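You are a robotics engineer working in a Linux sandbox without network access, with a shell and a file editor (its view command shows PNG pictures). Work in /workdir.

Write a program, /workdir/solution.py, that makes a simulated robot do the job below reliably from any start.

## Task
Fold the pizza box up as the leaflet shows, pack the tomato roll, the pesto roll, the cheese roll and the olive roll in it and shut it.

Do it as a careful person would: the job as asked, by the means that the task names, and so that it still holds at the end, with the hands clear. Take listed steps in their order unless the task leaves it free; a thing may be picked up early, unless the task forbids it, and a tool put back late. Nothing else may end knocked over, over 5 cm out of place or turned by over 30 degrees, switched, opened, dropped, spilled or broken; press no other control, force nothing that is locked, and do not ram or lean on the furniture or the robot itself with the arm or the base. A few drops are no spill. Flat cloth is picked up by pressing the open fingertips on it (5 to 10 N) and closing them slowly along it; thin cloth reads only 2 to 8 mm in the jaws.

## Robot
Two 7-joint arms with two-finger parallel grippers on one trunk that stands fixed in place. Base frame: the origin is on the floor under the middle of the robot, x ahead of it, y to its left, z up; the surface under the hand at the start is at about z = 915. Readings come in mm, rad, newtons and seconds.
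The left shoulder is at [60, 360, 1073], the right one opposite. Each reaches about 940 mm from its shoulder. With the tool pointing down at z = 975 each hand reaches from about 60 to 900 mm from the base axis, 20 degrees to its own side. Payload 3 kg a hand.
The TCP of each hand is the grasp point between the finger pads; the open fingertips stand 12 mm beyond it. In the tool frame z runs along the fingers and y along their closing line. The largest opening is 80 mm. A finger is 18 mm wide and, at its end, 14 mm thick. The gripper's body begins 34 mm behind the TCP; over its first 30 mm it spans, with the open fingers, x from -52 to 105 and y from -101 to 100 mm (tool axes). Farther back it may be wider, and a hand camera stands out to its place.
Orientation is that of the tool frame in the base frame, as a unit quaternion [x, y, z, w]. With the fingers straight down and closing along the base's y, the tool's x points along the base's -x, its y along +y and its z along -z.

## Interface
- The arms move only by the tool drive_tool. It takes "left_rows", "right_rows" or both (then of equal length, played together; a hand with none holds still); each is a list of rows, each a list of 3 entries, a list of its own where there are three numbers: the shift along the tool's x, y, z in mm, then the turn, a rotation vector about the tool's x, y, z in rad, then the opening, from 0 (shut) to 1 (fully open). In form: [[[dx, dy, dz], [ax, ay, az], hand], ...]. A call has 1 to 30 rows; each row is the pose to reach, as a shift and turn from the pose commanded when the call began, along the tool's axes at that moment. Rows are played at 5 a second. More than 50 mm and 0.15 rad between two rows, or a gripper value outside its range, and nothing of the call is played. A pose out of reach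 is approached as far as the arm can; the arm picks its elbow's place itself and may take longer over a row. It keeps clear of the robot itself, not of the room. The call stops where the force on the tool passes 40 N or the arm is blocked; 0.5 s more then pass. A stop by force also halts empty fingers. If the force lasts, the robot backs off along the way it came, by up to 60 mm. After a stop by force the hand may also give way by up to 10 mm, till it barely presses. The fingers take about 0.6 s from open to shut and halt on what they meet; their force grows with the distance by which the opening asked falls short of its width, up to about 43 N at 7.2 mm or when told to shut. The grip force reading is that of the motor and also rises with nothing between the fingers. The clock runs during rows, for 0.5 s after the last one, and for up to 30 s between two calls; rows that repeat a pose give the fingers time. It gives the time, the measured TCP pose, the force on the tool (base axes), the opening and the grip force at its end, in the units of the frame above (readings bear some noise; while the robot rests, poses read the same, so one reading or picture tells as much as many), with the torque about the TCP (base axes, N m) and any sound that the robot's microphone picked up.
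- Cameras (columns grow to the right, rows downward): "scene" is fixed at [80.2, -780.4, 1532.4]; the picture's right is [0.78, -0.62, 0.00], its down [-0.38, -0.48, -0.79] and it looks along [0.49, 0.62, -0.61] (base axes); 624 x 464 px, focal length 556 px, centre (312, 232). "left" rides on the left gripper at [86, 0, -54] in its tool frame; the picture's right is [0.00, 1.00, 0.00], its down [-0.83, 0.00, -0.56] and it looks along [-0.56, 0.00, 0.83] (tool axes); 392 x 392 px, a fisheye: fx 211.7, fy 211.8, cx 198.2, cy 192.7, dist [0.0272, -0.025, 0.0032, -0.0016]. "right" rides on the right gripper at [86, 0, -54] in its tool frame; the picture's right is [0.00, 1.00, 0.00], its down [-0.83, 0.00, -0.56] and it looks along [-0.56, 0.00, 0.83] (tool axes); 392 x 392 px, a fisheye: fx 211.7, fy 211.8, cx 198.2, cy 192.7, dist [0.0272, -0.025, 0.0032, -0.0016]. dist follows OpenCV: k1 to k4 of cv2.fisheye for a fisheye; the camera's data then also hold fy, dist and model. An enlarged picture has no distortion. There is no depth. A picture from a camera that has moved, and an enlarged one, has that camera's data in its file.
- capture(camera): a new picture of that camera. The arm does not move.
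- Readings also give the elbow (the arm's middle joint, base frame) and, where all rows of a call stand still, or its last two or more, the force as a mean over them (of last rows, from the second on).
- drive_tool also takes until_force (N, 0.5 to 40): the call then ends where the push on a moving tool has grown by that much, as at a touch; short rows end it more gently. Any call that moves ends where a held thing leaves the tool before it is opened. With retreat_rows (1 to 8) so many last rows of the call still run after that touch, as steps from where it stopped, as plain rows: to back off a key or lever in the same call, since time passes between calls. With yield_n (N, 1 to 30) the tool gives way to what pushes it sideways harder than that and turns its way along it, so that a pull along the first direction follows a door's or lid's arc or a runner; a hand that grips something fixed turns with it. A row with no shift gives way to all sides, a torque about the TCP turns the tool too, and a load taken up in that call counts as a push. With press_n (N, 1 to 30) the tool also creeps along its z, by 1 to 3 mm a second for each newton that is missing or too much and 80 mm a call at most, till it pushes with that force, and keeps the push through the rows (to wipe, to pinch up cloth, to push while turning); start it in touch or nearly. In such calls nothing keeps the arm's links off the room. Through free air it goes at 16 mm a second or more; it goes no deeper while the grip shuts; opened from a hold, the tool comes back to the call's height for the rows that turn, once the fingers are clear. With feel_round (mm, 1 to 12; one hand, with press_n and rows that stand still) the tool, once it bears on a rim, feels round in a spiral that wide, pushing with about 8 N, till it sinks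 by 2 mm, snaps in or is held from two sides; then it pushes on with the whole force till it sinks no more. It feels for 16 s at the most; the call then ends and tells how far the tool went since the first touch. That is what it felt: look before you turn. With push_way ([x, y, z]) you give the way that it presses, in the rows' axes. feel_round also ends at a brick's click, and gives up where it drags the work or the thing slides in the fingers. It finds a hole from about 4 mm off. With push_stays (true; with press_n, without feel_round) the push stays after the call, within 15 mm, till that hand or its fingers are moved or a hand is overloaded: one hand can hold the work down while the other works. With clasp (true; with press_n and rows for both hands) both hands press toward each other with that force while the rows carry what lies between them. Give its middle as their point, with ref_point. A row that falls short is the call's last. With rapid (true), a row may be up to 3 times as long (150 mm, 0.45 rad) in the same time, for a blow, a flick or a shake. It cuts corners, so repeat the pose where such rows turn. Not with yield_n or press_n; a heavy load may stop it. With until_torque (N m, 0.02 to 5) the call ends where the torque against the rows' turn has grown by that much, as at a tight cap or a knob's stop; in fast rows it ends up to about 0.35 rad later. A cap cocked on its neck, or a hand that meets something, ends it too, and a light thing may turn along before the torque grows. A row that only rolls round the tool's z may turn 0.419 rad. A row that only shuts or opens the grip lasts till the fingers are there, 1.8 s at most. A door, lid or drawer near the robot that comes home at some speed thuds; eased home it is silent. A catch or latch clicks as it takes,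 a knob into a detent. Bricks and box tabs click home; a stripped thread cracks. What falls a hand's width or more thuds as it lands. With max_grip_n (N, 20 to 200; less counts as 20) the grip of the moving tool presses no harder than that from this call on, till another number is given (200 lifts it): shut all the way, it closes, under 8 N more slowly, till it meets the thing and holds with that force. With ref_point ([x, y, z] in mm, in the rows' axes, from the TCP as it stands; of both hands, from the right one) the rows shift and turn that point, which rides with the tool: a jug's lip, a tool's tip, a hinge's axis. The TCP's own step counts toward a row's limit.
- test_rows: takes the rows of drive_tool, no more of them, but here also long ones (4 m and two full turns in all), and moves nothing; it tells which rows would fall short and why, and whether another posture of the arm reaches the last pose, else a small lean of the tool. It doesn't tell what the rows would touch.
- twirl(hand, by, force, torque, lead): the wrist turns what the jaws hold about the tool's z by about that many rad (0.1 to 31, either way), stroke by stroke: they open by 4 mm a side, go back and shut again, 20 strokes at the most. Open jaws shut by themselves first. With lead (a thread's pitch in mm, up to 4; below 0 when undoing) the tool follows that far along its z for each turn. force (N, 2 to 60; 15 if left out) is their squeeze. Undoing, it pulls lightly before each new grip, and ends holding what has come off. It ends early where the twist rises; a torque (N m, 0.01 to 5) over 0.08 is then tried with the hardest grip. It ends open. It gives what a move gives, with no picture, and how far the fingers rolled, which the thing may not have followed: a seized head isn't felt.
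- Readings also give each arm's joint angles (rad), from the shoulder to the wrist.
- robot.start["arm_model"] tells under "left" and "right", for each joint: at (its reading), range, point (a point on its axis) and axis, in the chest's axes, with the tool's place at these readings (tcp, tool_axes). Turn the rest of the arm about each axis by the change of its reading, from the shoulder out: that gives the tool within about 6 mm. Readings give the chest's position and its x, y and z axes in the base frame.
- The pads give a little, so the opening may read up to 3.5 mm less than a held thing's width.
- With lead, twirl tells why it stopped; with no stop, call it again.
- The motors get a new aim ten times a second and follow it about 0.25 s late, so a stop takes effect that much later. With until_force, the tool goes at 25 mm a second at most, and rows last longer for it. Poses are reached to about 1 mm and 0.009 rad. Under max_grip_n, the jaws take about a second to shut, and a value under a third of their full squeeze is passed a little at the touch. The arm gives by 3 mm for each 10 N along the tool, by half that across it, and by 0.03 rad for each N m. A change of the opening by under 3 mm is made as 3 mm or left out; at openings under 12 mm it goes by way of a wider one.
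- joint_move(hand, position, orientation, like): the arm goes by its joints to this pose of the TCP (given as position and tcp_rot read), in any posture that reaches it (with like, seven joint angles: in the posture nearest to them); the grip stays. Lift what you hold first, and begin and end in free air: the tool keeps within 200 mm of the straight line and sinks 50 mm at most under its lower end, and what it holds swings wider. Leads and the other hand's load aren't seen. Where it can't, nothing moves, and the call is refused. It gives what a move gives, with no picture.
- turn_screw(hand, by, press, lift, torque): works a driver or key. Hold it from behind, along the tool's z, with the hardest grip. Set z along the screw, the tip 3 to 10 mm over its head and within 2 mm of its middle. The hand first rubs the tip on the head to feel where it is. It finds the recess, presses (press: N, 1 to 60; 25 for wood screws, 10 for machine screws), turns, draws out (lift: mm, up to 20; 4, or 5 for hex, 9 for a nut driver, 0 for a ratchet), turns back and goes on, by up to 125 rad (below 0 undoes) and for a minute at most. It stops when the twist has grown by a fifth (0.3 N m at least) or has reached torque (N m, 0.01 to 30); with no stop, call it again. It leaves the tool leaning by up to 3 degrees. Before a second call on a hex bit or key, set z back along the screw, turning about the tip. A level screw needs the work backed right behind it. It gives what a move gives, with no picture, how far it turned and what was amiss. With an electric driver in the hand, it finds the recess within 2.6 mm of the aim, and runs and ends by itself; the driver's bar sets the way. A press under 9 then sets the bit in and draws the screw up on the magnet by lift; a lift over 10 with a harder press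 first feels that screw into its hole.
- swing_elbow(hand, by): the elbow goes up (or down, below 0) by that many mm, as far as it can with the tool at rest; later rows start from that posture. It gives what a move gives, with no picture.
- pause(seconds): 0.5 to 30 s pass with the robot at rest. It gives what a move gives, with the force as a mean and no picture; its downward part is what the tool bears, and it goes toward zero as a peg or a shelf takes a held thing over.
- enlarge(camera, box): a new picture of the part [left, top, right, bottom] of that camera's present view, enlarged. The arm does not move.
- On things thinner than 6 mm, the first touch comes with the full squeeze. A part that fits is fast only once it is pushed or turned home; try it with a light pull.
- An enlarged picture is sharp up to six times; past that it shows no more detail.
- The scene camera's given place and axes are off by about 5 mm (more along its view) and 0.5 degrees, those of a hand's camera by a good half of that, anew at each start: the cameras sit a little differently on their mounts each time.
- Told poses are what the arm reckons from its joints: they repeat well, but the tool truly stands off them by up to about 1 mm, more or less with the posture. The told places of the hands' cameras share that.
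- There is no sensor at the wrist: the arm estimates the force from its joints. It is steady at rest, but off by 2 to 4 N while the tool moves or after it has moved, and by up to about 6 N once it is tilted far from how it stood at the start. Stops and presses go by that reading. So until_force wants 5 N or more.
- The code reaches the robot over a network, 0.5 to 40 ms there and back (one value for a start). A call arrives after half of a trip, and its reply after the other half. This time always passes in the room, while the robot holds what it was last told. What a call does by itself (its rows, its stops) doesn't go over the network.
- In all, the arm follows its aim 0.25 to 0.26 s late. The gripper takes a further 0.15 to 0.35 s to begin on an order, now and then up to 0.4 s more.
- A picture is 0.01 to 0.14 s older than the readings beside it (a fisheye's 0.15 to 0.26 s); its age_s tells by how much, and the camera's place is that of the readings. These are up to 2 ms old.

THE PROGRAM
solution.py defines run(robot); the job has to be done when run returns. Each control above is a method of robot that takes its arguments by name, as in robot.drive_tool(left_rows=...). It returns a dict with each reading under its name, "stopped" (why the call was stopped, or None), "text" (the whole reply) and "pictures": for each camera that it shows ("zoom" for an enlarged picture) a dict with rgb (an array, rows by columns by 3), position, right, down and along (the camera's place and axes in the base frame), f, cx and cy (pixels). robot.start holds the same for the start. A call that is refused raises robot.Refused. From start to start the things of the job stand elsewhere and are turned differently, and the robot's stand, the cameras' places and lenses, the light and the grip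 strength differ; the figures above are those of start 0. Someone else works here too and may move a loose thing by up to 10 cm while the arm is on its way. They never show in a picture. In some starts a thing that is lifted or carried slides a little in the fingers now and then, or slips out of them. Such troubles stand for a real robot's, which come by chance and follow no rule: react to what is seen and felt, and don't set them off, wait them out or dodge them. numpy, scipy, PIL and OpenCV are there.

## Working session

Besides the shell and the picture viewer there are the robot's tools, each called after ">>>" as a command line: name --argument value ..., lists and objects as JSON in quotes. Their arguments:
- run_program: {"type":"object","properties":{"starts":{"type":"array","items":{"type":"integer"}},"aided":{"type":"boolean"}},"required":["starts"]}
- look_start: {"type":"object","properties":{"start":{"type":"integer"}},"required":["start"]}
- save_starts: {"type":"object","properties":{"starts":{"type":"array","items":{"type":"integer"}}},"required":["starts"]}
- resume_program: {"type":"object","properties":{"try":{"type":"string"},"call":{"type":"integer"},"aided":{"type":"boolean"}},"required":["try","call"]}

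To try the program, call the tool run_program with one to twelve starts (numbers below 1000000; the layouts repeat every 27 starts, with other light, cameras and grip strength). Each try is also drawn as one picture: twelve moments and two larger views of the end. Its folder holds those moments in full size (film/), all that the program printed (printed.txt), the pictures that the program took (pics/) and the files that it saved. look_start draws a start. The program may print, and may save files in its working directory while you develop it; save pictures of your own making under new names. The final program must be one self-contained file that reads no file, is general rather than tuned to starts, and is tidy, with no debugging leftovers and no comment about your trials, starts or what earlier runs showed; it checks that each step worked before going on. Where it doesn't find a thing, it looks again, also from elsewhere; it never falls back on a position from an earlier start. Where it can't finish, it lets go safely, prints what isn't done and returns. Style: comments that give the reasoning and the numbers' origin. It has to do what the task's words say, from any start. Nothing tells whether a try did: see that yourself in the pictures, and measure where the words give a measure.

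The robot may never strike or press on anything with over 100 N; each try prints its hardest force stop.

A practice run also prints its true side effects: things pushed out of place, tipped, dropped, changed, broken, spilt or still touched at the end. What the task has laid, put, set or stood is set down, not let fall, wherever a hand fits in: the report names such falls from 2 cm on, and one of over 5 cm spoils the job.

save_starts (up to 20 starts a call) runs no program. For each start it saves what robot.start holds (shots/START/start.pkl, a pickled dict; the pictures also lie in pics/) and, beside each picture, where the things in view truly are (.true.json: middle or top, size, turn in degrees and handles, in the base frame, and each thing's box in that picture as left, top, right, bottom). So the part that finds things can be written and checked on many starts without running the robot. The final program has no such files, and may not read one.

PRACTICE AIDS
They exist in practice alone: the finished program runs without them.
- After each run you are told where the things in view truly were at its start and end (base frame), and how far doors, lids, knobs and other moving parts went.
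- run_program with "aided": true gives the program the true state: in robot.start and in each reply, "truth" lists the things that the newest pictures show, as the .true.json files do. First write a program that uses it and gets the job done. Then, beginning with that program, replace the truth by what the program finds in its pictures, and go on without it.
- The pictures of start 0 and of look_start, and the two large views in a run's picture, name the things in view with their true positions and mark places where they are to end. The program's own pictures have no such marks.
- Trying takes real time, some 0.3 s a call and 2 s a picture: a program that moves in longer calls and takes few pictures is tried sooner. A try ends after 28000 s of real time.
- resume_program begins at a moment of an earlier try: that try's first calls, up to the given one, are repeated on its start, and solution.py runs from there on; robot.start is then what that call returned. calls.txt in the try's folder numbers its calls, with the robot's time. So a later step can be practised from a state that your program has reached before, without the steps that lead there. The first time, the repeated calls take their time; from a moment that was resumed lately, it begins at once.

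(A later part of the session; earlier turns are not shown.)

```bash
        self.expect(FAR_SIDE, 15)
        self.move(left=[lifted(grip, a, a) for a in span(5, 50, 5)], step=20, hold=10)
        self.move(left=[lifted(grip, a, max(a, 12)) for a in span(40, 0, 10)], step=30, hold=3)
        self.angles.update({NEAR_SIDE: 12, ("wing", FAR): 10})
        self.stop_pressing()

    def fold_far_side(self):
        """To 146 degrees, from which it springs back to nearly 80."""
        self.hold_overhang()
        self.slide(214, 365, OVER_FAR_SIDE, right=[far_ear_push(FRONT, 0, 84, 16)],
                   depths=(40, SIDE - 10))
        start, passing = far_side_push(20).shifted(-10), Pose([-60, 60, 160], down(100), 0)
        self.expect(FAR_SIDE, 78)
        self.move(right=[passing, start.shifted(z=80)])
        self.move(right=[start], step=20)
        self.move(right=[far_side_push(a) for a in [*span(20, 60, 6), 68, 76, *span(85, 146, 9)]],
                  step=8, hold=20)
        self.move(right=[far_side_push(a) for a in (120, 100, 85, 70)]
                  + [Pose([-125, -15, 90], down(180), 0), passing.opened(OPEN)], step=25)

    def fold_ear(self, s, t):
        """To 127 degrees, from which it springs back to about 70."""
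        if s == FAR:
            self.hold_overhang()
        elif t == BACK:
            self.hold_near_side("left", -65, 15)
        else:
            self.hold_near_side("right", 58, -25)
            self.locate(*OVER_FRONT)
        hand, side_angle = OTHER[self.holder], self.angles["side", s]
        push = far_ear_push if s == FAR else near_ear_push
        start, end = push(t, 0, side_angle, off=16), push(t, 55, side_angle)
        self.expect(("ear", s, t), 70)
        self.move(**{hand: [start.shifted(z=90), start]})
        self.move(**{hand: [push(t, a, side_angle) for a in span(0, 127.5, 7.5)]},
                  step=14, swing=0.14, hold=12)
        self.move(**{hand: [push(t, a, side_angle) for a in span(113, 55, 14.5)]
                     + [end.shifted(z=80)]}, step=30, swing=0.14)

    def set_near_side(self, *angles, **orders):
        """The holding hand takes the near side through these angles."""
        grip, now = self.at(self.holder), self.angles[NEAR_SIDE]
        way = [grip.turned(-Y, a - now, NEAR_CREASE) for a in angles]
        self.move(**{self.holder: way}, **orders)
        self.angles[NEAR_SIDE] = angles[-1]

    def fold_near_side(self):
        """To 100 degrees.  It would spring back to 60, but a hand holds it at 80 from here on."""
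        self.hold_overhang()
        self.move(right=[self.overlook("right", 30, 260, 230)])
        self.set_near_side(*span(self.angles[NEAR_SIDE], 66, 14), step=25)
        self.slide(214, 365, OVER_NEAR_SIDE,
                   left=[near_ear_push(FRONT, a, 80) for a in (0, 70, 127)],
                   right=[side_grip("right", 80, 58, -25, 0), side_grip("right", 80, -45, -5, 0),
                          near_ear_push(BACK, 0, 80, 16)])
        self.set_near_side(78, 89, 100, step=25, hold=8)
        self.set_near_side(90, 80)

    # -- the front wall

    def start_front_wall(self):
        """Stand the box on its front wall at 55 degrees; that then keeps about 24.  The pads
        bear only 0.35 N m, so for this the side is held near the front."""
        self.move(left=[self.overlook("left", 100, -480, 300, -60)])
        self.hold_near_side("right", -45, -5)
        self.level = self.at("right")
        way = [self.level.turned(X, a, FRONT_CREASE).shifted(z=min(1, a / 20))
               for a in span(0, 55, 5)]
        self.expect("front", 24)
        self.move(right=way, hold=10)
        self.move(right=way[::-1], step=30)
        self.hold_near_side("right", 58, -25)

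    def roll_over(self):
        """Raise the front wall, bend the inner wall over the ears and pinch it down."""
        def raising(angle):    # steered by its end, the wall can't overshoot and sweep the ears in
            v, z = FRONT_CREASE[1:] + (WALL + WALL_TOP + INNER) * frontward(angle) - [MID, 11]
            return front_finger((v, max(z, 28)), 50, FINGER)

        def bending(bend):
            return front_finger(inner_wall_point(bend, 37 + max(0, bend - 60) / 3), 50, FINGER)

        def pinching(bend):    # the other finger comes up to the front wall meanwhile
            v, z = inner_wall_point(bend, np.interp(bend, [90, 120, 152], [32, 33, 38]))
            return front_finger((v, z), v + END + 2 + max(0, 120 - bend) / 5, 0)

        self.hold_near_side("right", 58, -25)
        self.slide(150, 365, OVER_FRONT, left=[front_grip(0, 80), WALL_PUSH.shifted(z=17)],
                   right=[side_grip("right", 80, 58, -25, 0)])
        way = [raising(a) for a in span(min(self.angles["front"], 60), 74, 6)]
        self.expect("front", 90)
        self.move(left=[way[0].shifted(v=-14, z=80), way[0].shifted(v=-14)])
        self.move(left=way, step=12)
        self.set_near_side(90)
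        self.move(left=[raising(a) for a in (80, 86, 90)], step=12, hold=3)
        self.move(left=[bending(b) for b in span(10, 90, 10)], step=8, hold=1)
        self.angles.update({"top": 81, "inner": 99, NEAR_SIDE: 89, FAR_SIDE: 89,
                            ("ear", NEAR, FRONT): 90, ("ear", FAR, FRONT): 90})
        way = [pinching(b) for b in span(96, 152, 8)]
        # The tabs drag over the base before they snap through, so the hand eases up meanwhile.
        z = way[-1].tip[2]
        way += [front_grip(gap, z + 0.6 * i).shifted(v=max(0, gap - 10) / 2)
                for i, gap in enumerate((22, 19, 16, 13, 0), 1)]
        for pose in way:
            self.move(left=[pose], hold=1, may_stop=GAVE_WAY)
        self.grasp("left", front_grip(0, z - 1), 3)
        self.move(left=[self.at("left").opened(32)], hold=2)
        self.move(left=[front_grip(32, 80)])

    def seat_tabs(self):
        """A push on the wall's top clicks both tabs home; failing that, one over each tab."""
        self.expect("front", 90)
        for u in 0, 45, -45:
            top = WALL_PUSH.shifted(u)
            self.move(left=[top.shifted(z=17)], hold=2)
            self.move(left=[top], step=10, hold=2)
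            self.move(left=[top.shifted(z=-14)], step=5, until_force=12, may_stop=TOUCHED)
            self.move(left=[top.shifted(z=17)])
            if self.arms.clicks >= 2:
                return
        print("The tabs weren't heard to click; the wall's standing has to tell.")

    # -- the back wall and the lid

    def pinch_back_ear(self, s):
        """The back wall can't sweep in an ear that stands at 70 degrees: it would lift it by its
        corner.  Pinched against its side, to 152 degrees, the ear keeps a right angle."""
        astride = partial(ear_pinch, s)
        self.hold_front_wall()
        self.slide(118, 365, OVER_BACK, left=[front_grip(0)], depths=(60, 250),
                   right=[ear_pinch(side, 74, v, 46) for side in (NEAR, FAR) for v in (61, 122)])
        self.move(right=[astride(74, 122, 46, 80), astride(74, 122, 46)], step=30)
        self.move(right=[astride(74, 65, 46)], step=8)
        self.move(right=[astride(76, 63, 36)] * 3 + [astride(77.5, 61.5, 28)] * 3
                  + [astride(78, 61, 22)], hold=20)
        self.move(right=[astride(74, 65, 46)], hold=2)
        self.move(right=[astride(74, 115, 46), astride(74, 115, 46, 80)], step=20)

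    def ear_is_square(self, s):
        view, ear = self.locate(*OVER_BACK), ("ear", s, BACK)
        self.angles[ear] = gauge_ear(view, self.box, self.angles, ear)
        return self.angles[ear] >= 80

    def slide_for_hook(self, name, viewpoint):
        """Over the far wing the hand's body reaches 110 mm farther in than the lid does."""
        self.hold_front_wall()
        self.slide(118, 480, viewpoint, left=[front_grip(0)], right=hook_reach(name, 45),
                   depths=(60, 170 if name == ("wing", FAR) else 250))

    def raise_back_wall(self):
        """With the box tipped, a pad gets under the flap's end and takes lid and back wall up to
        97 degrees.  They sink back to about 33 under the lid's weight."""
        self.slide_for_hook(("wing", FAR), OVER_BACK)
        start = hook(Y, LID_END + FLAP, (-83, 39), (7, 8))
        self.expect("back", 33)
        self.move(left=self.tipped(8), right=[start.shifted(z=120)], step=30)
        self.move(right=[start], step=25)
        self.move(right=[lid_end_hook(6)], step=8)
        self.move(left=self.tipped(7, 5, 3, 1, 0), right=[lid_end_hook(a) for a in span(9, 21, 3)])
        self.move(right=[lid_end_hook(a) for a in (26, 32, 38, *span(45, 97, 6.5))], hold=12)
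        self.move(right=[lid_end_hook(a) for a in span(91, 45, 6.6)]
                  + [lid_end_hook(45).shifted(z=70)])

    def fold_on_lid(self, name):
        """One finger presses the lid flat; the other takes the panel's edge up on its pad's ledge
        and, closing, bends it.  The wings have to keep a right angle to find their way in between
        the sides; the flap is steered in by a finger, so 56 degrees will do."""
        def stairs(poses):    # the jaws make no step under 3 mm, so they move every other row
            return [pose.opened(poses[i | 1].gap) for i, pose in enumerate(poses)]

        stroke, result = (2.8, 56) if name == "flap" else (6, 90)
        self.slide_for_hook(name, OVER_RAISED_LID)
        way = hook_approach(name, max(25, self.angles["back"] + 7))
        self.expect("back", 0)
        self.expect(name, result)
        self.move(left=self.tipped(10), right=way[:2])
        self.move(right=way[1:], step=25)
        self.move(right=[hook_on(name, (-65, 39), (25, 8))], step=6)
        self.move(left=self.tipped(0), hold=1)
        way = [hook_stroke(name, t) for t in np.linspace(0, stroke, 2 * int(2.5 * stroke) + 1)]
        self.move(right=[hook_on(name, (-67, 28), (25, 6)), hook_on(name, (-67.5, 16), (25, 5)),
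                         hook_on(name, (-67.5, 8), (25, 4)), way[0]], step=5)
        press = dict(press_n=20, push_stays=True)
        self.move(right=way[:1], hold=5, **press)
        self.move(right=stairs(way[1:]), **press)
        self.move(right=way[-1:], hold=14, **press)
        self.move(right=stairs(way[-2:-14:-1]), **press)
        # Opened while they still press, the fingers would jam on the lid.
        off = way[-13].shifted(z=16)
        self.move(right=[off], step=8, hold=1)
        off = off.shifted(*4 * (PANELS[name][1] + Z)).opened(min(OPEN, off.gap + 24))
        self.move(right=[off.turned(X, a, BACK_CREASE)._replace(axes=turn(X, a / 2) @ off.axes)
                         for a in (0, 10, 20)], step=30)

    def raise_lid(self):
        """Pressing the lid flat has undone the back wall's fold; this makes it good."""
        self.slide_for_hook("flap", OVER_LID)
        start, end = behind_lid(21).shifted(v=35, z=-5), behind_lid(45)
        self.expect("back", 34)
        self.move(left=self.tipped(15), right=[start.shifted(z=90), start], step=30)
        self.move(right=[behind_lid(21)], step=10)
        self.move(left=self.tipped(0), hold=1)
        self.move(right=[behind_lid(a) for a in span(27, 98.5, 6.5)], hold=12)
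        self.move(right=[behind_lid(a) for a in span(91, 45, 6.6)]
                  + [end.shifted(v=30), end.shifted(v=60, z=100)])

    def set_box_down(self):
        """Where the left hand reaches into it, if it can, and both have room to shut it."""
        self.hold_front_wall()
        self.slide(145, 440, OVER_RAISED_LID, left=[front_stop(), *map(over_place, PLACES)],
                   right=[behind_lid(21), behind_lid(80), lid_pinch(11)], depths=(60, 160))
        self.let_go()
        self.count_packed()

    # -- the rolls

    def count_packed(self):
        self.rest("left")
        view = self.locate(*OVER_INSIDE)
        rolls = find_rolls(view, self.box, (0, 0), 70)
        self.packed = [roll.spot for roll in rolls if is_packed(roll.spot)]
        return len(self.packed)

    def loose_rolls(self):
        """The rolls that are still to pack, in the task's order.  They lie where the free counter
        ends; one that was moved or has fallen is looked for all the way to the box."""
        wanted, rolls = [*FILLINGS.values()][len(self.packed):], []
        u, v, _ = self.box.from_room(self.counter.to_room([-120, self.room[FRONT] - 100, 0]))
        for hand, around, heading in (("left", (u, v), 0), ("left", (u, v / 2), -20),
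                                      ("left", (u, v - 120), -50), ("right", (0, -40), 0)):
            self.rest(OTHER[hand])
            eye = around + 70 * ray(heading)
            view = self.look(hand, self.overlook(hand, *eye, 280, heading))
            for roll in find_rolls(view, self.box, around, 200):
                if not is_packed(roll.spot) and all(
                        np.linalg.norm(roll.spot - other.spot) > ROLL for other in rolls):
                    rolls.append(roll)
            if len(rolls) >= len(wanted):
                break
        if not rolls:
            raise Trouble("no loose roll is to be seen")
        _, order = linear_sum_assignment([[np.linalg.norm(roll.hue - hue) for roll in rolls]
                                          for hue in wanted])
        return [rolls[i].spot for i in order]

    def roll_grip(self, spot, others):
        """The fingers close along the counter where they have room to.  Far in on the counter,
        the hand leans forward, clear of whatever stands at the back."""
        heading = max(span(-90, 90, 7.5),
                      key=lambda h: min(6, finger_room(spot, h, others)) - abs(h) / 45)
        depth = -self.counter.from_room(self.box.to_room([*spot, 0]))[0]
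        return heading, np.clip((depth - 160) / 4, 0, 14)

    def pack_roll(self):
        """Pack the next roll, on the place that leaves the rest within reach too."""
        def effort(hand, spot, place):
            poses = [over_roll(spot, *self.roll_grip(spot, [])), over_place(place)]
            return (hand == "right") + strain(hand, self.box, poses)

        spots = self.loose_rolls()
        free = [p for p in PLACES if not any(np.all(p * spot > 0) for spot in self.packed)]
        _, places = linear_sum_assignment([[min(effort(hand, spot, place) for hand in SHOULDERS)
                                            for place in free] for spot in spots])
        spot, place = spots[0], free[places[0]]
        hand = min(SHOULDERS, key=lambda h: effort(h, spot, place))
        self.rest(OTHER[hand])
        source = self.pick_roll(hand, spot, spots[1:] + self.packed)
        try:
            self.carry_roll(hand, source, over_place(place))
        except Trouble:
            if self.arms.squeeze(hand) > 1.5:
                self.carry_roll(hand, self.at(hand), source)
            raise

    def pick_roll(self, hand, spot, others):
        """A last look from close up, as someone may have moved it or its neighbours."""
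        heading, lean = self.roll_grip(spot, others)
        self.move(**{hand: [over_roll(spot, heading, lean).shifted(z=170)]})
        view = self.look(hand, over_roll(spot, heading, lean).shifted(z=90))
        spots = sorted((roll.spot for roll in find_rolls(view, self.box, spot, 90)),
                       key=lambda found: np.linalg.norm(found - spot))
        if not spots or np.linalg.norm(spots[0] - spot) > 15:
            raise Trouble("the roll is no longer where it was")
        if finger_room(spots[0], heading, spots[1:]) < 1.5:
            raise Trouble("the fingers have no room beside the roll")
        grip = over_roll(spots[0], heading, lean)
        self.move(**{hand: [grip.shifted(z=30)]}, step=20)
        self.move(**{hand: [grip]}, step=5, until_force=8)
        self.move(**{hand: [grip.opened(ROLL_HELD)]}, hold=5, may_stop=GAVE_WAY)
        return grip

    def carry_roll(self, hand, source, target):
        """No higher than the other rolls and the walls call for, in case it slips."""
        def carried(part):
            spot = (source.tip + part * (target.tip - source.tip))[:2]
            height = np.interp(np.abs(spot).max(), [135, 165], [68, 42])
            return Pose(np.r_[spot, height], source.axes, ROLL_HELD)

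        way, held = [carried(part) for part in span(0, 1, 0.1)], target.opened(ROLL_HELD)
        self.move(**{hand: way[:1]}, step=15)
        if self.arms.squeeze(hand) < 1.5:
            raise Trouble("the fingers have come up empty")
        self.move(**{hand: [*way, way[-1]._replace(axes=target.axes), held.shifted(z=22)]}, step=30)
        self.move(**{hand: [held]}, step=5, until_force=8, may_stop=TOUCHED)
        if self.at(hand).tip[2] > held.tip[2] + 12:
            raise Trouble("something lies where the roll is to go")
        free = self.at(hand).opened(2 * ROLL + 7)
        self.move(**{hand: [free]}, hold=3)
        self.move(**{hand: [free.shifted(z=90)]})

    # -- shutting

    def bend_lid(self):
        """Raise the lid, and bend its own crease by 52 degrees with the fingertips low on it, where
        they can't tip the box.  It then stands upright and leaves a hand room behind it."""
        def low(wall_angle, slope):
            return edges_on(on_lid(wall_angle, slope, 70), -40)

        self.move(right=[behind_lid(a) for a in span(21, 79.5, 6.5)], step=25)
        self.move(right=[edges_on((131, 176), -40), low(80, 100), low(90, 90)], step=15)
        self.move(right=[low(90, slope) for slope in span(83, 38, 7.5)], step=10, hold=12)
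        self.move(right=[low(90, slope) for slope in span(45, 90, 15)]
                  + [low(70, 110), low(70, 110).shifted(v=110)], step=20)

    def lower_lid(self):
        """One finger brings the lid down to 17 degrees; the other ends behind the back wall."""
        def pushing(wall_angle, slope, distance):
            return in_file(on_lid(wall_angle, slope, distance), behind=FINGER)

        def sinking(slope):
            rise = np.tan(np.radians(slope))
            return in_file(np.array([26.7, 51 + 64.8 * rise + max(0, 13 * rise - 7.5)]))

        way = [pushing(a, 155 - a, 64) for a in span(45, 90, 7.5)]
        self.move(right=[way[0].shifted(v=70), way[0]])
        self.move(right=way, step=15)
        self.move(right=[pushing(90, slope, 70) for slope in span(59, 41, 6)] + [sinking(35)],
                  step=8)
        self.move(right=[sinking(slope) for slope in (29, 23, 19)] + [lid_pinch(17)], step=5)

    def tuck_flap(self):
        """The left fingertips push the flap behind the front wall, follow it down till it has
        entered, and press the lid home."""
        def on_flap(slope, angle):
            return edges_on(on_lid(90, slope, LID) - MID * frontward(slope + 90)
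                            + 15 * frontward(angle - 90) + MID * frontward(angle), 45)

        self.move(left=[edges_on((-118, 48), 60), edges_on((-118, 95), 50),
                        edges_on((-98, 100), 45)], step=25)
        self.move(left=[on_flap(17, a) for a in span(58, -5, 7)], step=3, hold=1)
        slopes = span(16, 10.6, 0.9)
        self.move(left=[on_flap(slope, -5) for slope in slopes],
                  right=[lid_pinch(slope) for slope in slopes], hold=1)
        self.move(left=[on_flap(10.6, -5).shifted(v=-20, z=2)], step=5)
        self.move(left=[edges_on(point, 55) for point in ((-105, 115), (-62, 115), (-62, 104))],
                  step=20)
        self.move(left=[edges_on((-62, 63), 55)], step=5, until_force=14, may_stop=TOUCHED, hold=10)
        off = lid_pinch(11).shifted(v=15, z=5)
        self.move(left=[edges_on((-62, 90), 55), edges_on((-150, 200), 55)],
                  right=[off, off.shifted(z=200)])

    def shut(self):
        self.expect("back", self.angles["back"])
        self.locate(*OVER_RAISED_LID)
        straight, start = self.angles.get("lid", 0) < 15, behind_lid(21).shifted(v=25)
        self.move(right=[start.shifted(v=30, z=140), start] if straight else [start.shifted(z=160)])
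        self.move(left=[Pose([0, -130, 150], turn(X, 30) @ down(45), OPEN),
                        edges_on((-115, 100), 60), edges_on((-110, 46), 60)])
        self.move(left=[front_stop()], step=8)
        self.expect("lid", 92)
        self.expect("back", 88)
        if straight:
            self.bend_lid()
        self.lower_lid()
        self.tuck_flap()

    def is_shut(self):
        """A lid whose flap hasn't entered springs open.  From the side, a gap shows best."""
        self.locate(130, 40, 230)
        return self.angles["back"] + self.angles.get("lid", 0) >= 172

    # -- the order of work, and what to do when a step fails

    def steps(self):
        """Title, action and check of each step.  The least angles are two thirds to five sixths
        of what the card keeps; with less, the step after wouldn't work."""
        def crease(name, least, viewpoint):
            return partial(self.stands, name, least, viewpoint)

        def ear(s, t, viewpoint):
            return partial(self.fold_ear, s, t), crease(("ear", s, t), 55, viewpoint)

        def back_ear(s):
            return partial(self.pinch_back_ear, s), partial(self.ear_is_square, s)

        def on_the_lid(name, least):
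            return partial(self.fold_on_lid, name), crease(name, least, OVER_LID)

        return [
            ("find the blank", self.survey, None),
            ("draw the blank to the counter's edge", self.bring_to_edge, None),
            ("measure the free counter", self.measure_room, None),
            ("start the far side", self.start_far_side, crease(FAR_SIDE, 5, OVER_FAR_SIDE)),
            ("fold up the far side", self.fold_far_side, crease(FAR_SIDE, 65, OVER_FAR_SIDE)),
            ("fold in the far front ear", *ear(FAR, FRONT, OVER_FAR_SIDE)),
            ("fold in the far back ear", *ear(FAR, BACK, OVER_FAR_SIDE)),
            ("fold up the near side", self.fold_near_side, crease(NEAR_SIDE, 52, OVER_NEAR_SIDE)),
            ("fold in the near back ear", *ear(NEAR, BACK, OVER_NEAR_SIDE)),
            ("fold in the near front ear", *ear(NEAR, FRONT, OVER_FRONT)),
            ("start the front wall", self.start_front_wall, crease("front", 14, OVER_FRONT)),
            ("roll the front wall over", self.roll_over, crease("front", 75, OVER_FRONT)),
            ("seat the tabs", self.seat_tabs, crease("front", 75, OVER_FRONT)),
            ("square the near back ear", *back_ear(NEAR)),
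            ("square the far back ear", *back_ear(FAR)),
            ("raise the back wall", self.raise_back_wall, crease("back", 20, OVER_RAISED_LID)),
            ("fold in the far wing", *on_the_lid(("wing", FAR), 75)),
            ("fold in the near wing", *on_the_lid(("wing", NEAR), 75)),
            ("fold in the flap", *on_the_lid("flap", 40)),
            ("raise the lid", self.raise_lid, crease("back", 24, OVER_RAISED_LID)),
            ("set the box down", self.set_box_down, None),
            *[(f"pack the {filling} roll", self.pack_roll, lambda n=n: self.count_packed() > n)
              for n, filling in enumerate(FILLINGS)],
            ("shut the lid", self.shut, self.is_shut),
        ]

    def withdraw(self, hand):
        """Open, draw back along the fingers, rise and go home, as far as each of these can go."""
        pose = self.at(hand).opened(min(OPEN, self.arms.width(hand) + 16))
        back = pose.shifted(*-50 * pose.axes[:, 2])
        for way in [pose] * 4, [back], [back.shifted(z=max(0, 270 - back.tip[2]))]:
            with suppress(*self.troubles):
                self.move(**{hand: way}, step=25)
        with suppress(*self.troubles):
            self.arms.go_home(hand)

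    def back_off(self):
        """Clear the working hand, set the box level and let go of it."""
        last = self.holder or "left"
        self.withdraw(OTHER[last])
        with suppress(*self.troubles):
            if self.holder and self.level:
                self.move(**{last: [self.level]}, step=20)
        with suppress(*self.troubles):
            self.let_go()
        self.withdraw(last)
        if NEAR_SIDE in self.angles and "inner" not in self.angles:
            self.expect(NEAR_SIDE, self.angles[NEAR_SIDE])

    def attempt(self, title, action, check):
        """Do a step till its check passes.  A step without one raises Trouble if it fails.  After
        trouble, the check also finds the box anew, and the step takes the hold that it needs."""
        for _ in range(TRIES):
            try:
                action()
                self.level = None
                if not check or check():
                    return
                print(f"{title}: the look shows it undone")
            except self.troubles as trouble:
                print(f"{title}: {trouble}")
                self.back_off()
                if check and check():
                    return
                if not check and self.counter:
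                    self.locate(*OVER_INSIDE)
        raise Trouble(f"it has failed {TRIES} times")


def run(robot):
    job = Job(robot)
    steps = job.steps()
    for done, step in enumerate(steps):
        try:
            job.attempt(*step)
        except job.troubles as trouble:
            job.back_off()
            print(f"Gave up, as {trouble}.  Not done:", "; ".join(s[0] for s in steps[done:]))
            return
    print("The box is folded, packed and shut.")
E
python3 - <<'E'
exec(open('/workdir/dev/ed.py').read())
with Ed('a_model') as e:
    e('from functools import partial\n','from contextlib import suppress\nfrom functools import partial\n')
with Ed('e_poses') as e:
    e.cut("# The hook's two corners",'def hook_approach','''def hook_stroke(name, part):
    """The hook on its way from under a flat panel (part 0) to where that is at 156 degrees (6)."""
    outer = [(25, 4), (16.5, 10), (6.5, 16), (-3.5, 22), (-13.5, 24), (-21.5, 20), (-25.5, 16)]
    return hook_on(name, (-67.5, 4), [np.interp(part, range(7), c) for c in zip(*outer)])


''')
    e('hook_on(name, *HOOK_STROKE[0]), hook_on(name, *HOOK_STROKE[-2])','hook_stroke(name, 0), hook_stroke(name, 5)')
E
awk 'length>100{print FILENAME":"FNR": "length}' src/*.py
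```

```text
src/d_arms.py:101: 102
src/f_job.py:221: 101
src/f_job.py:283: 101
```

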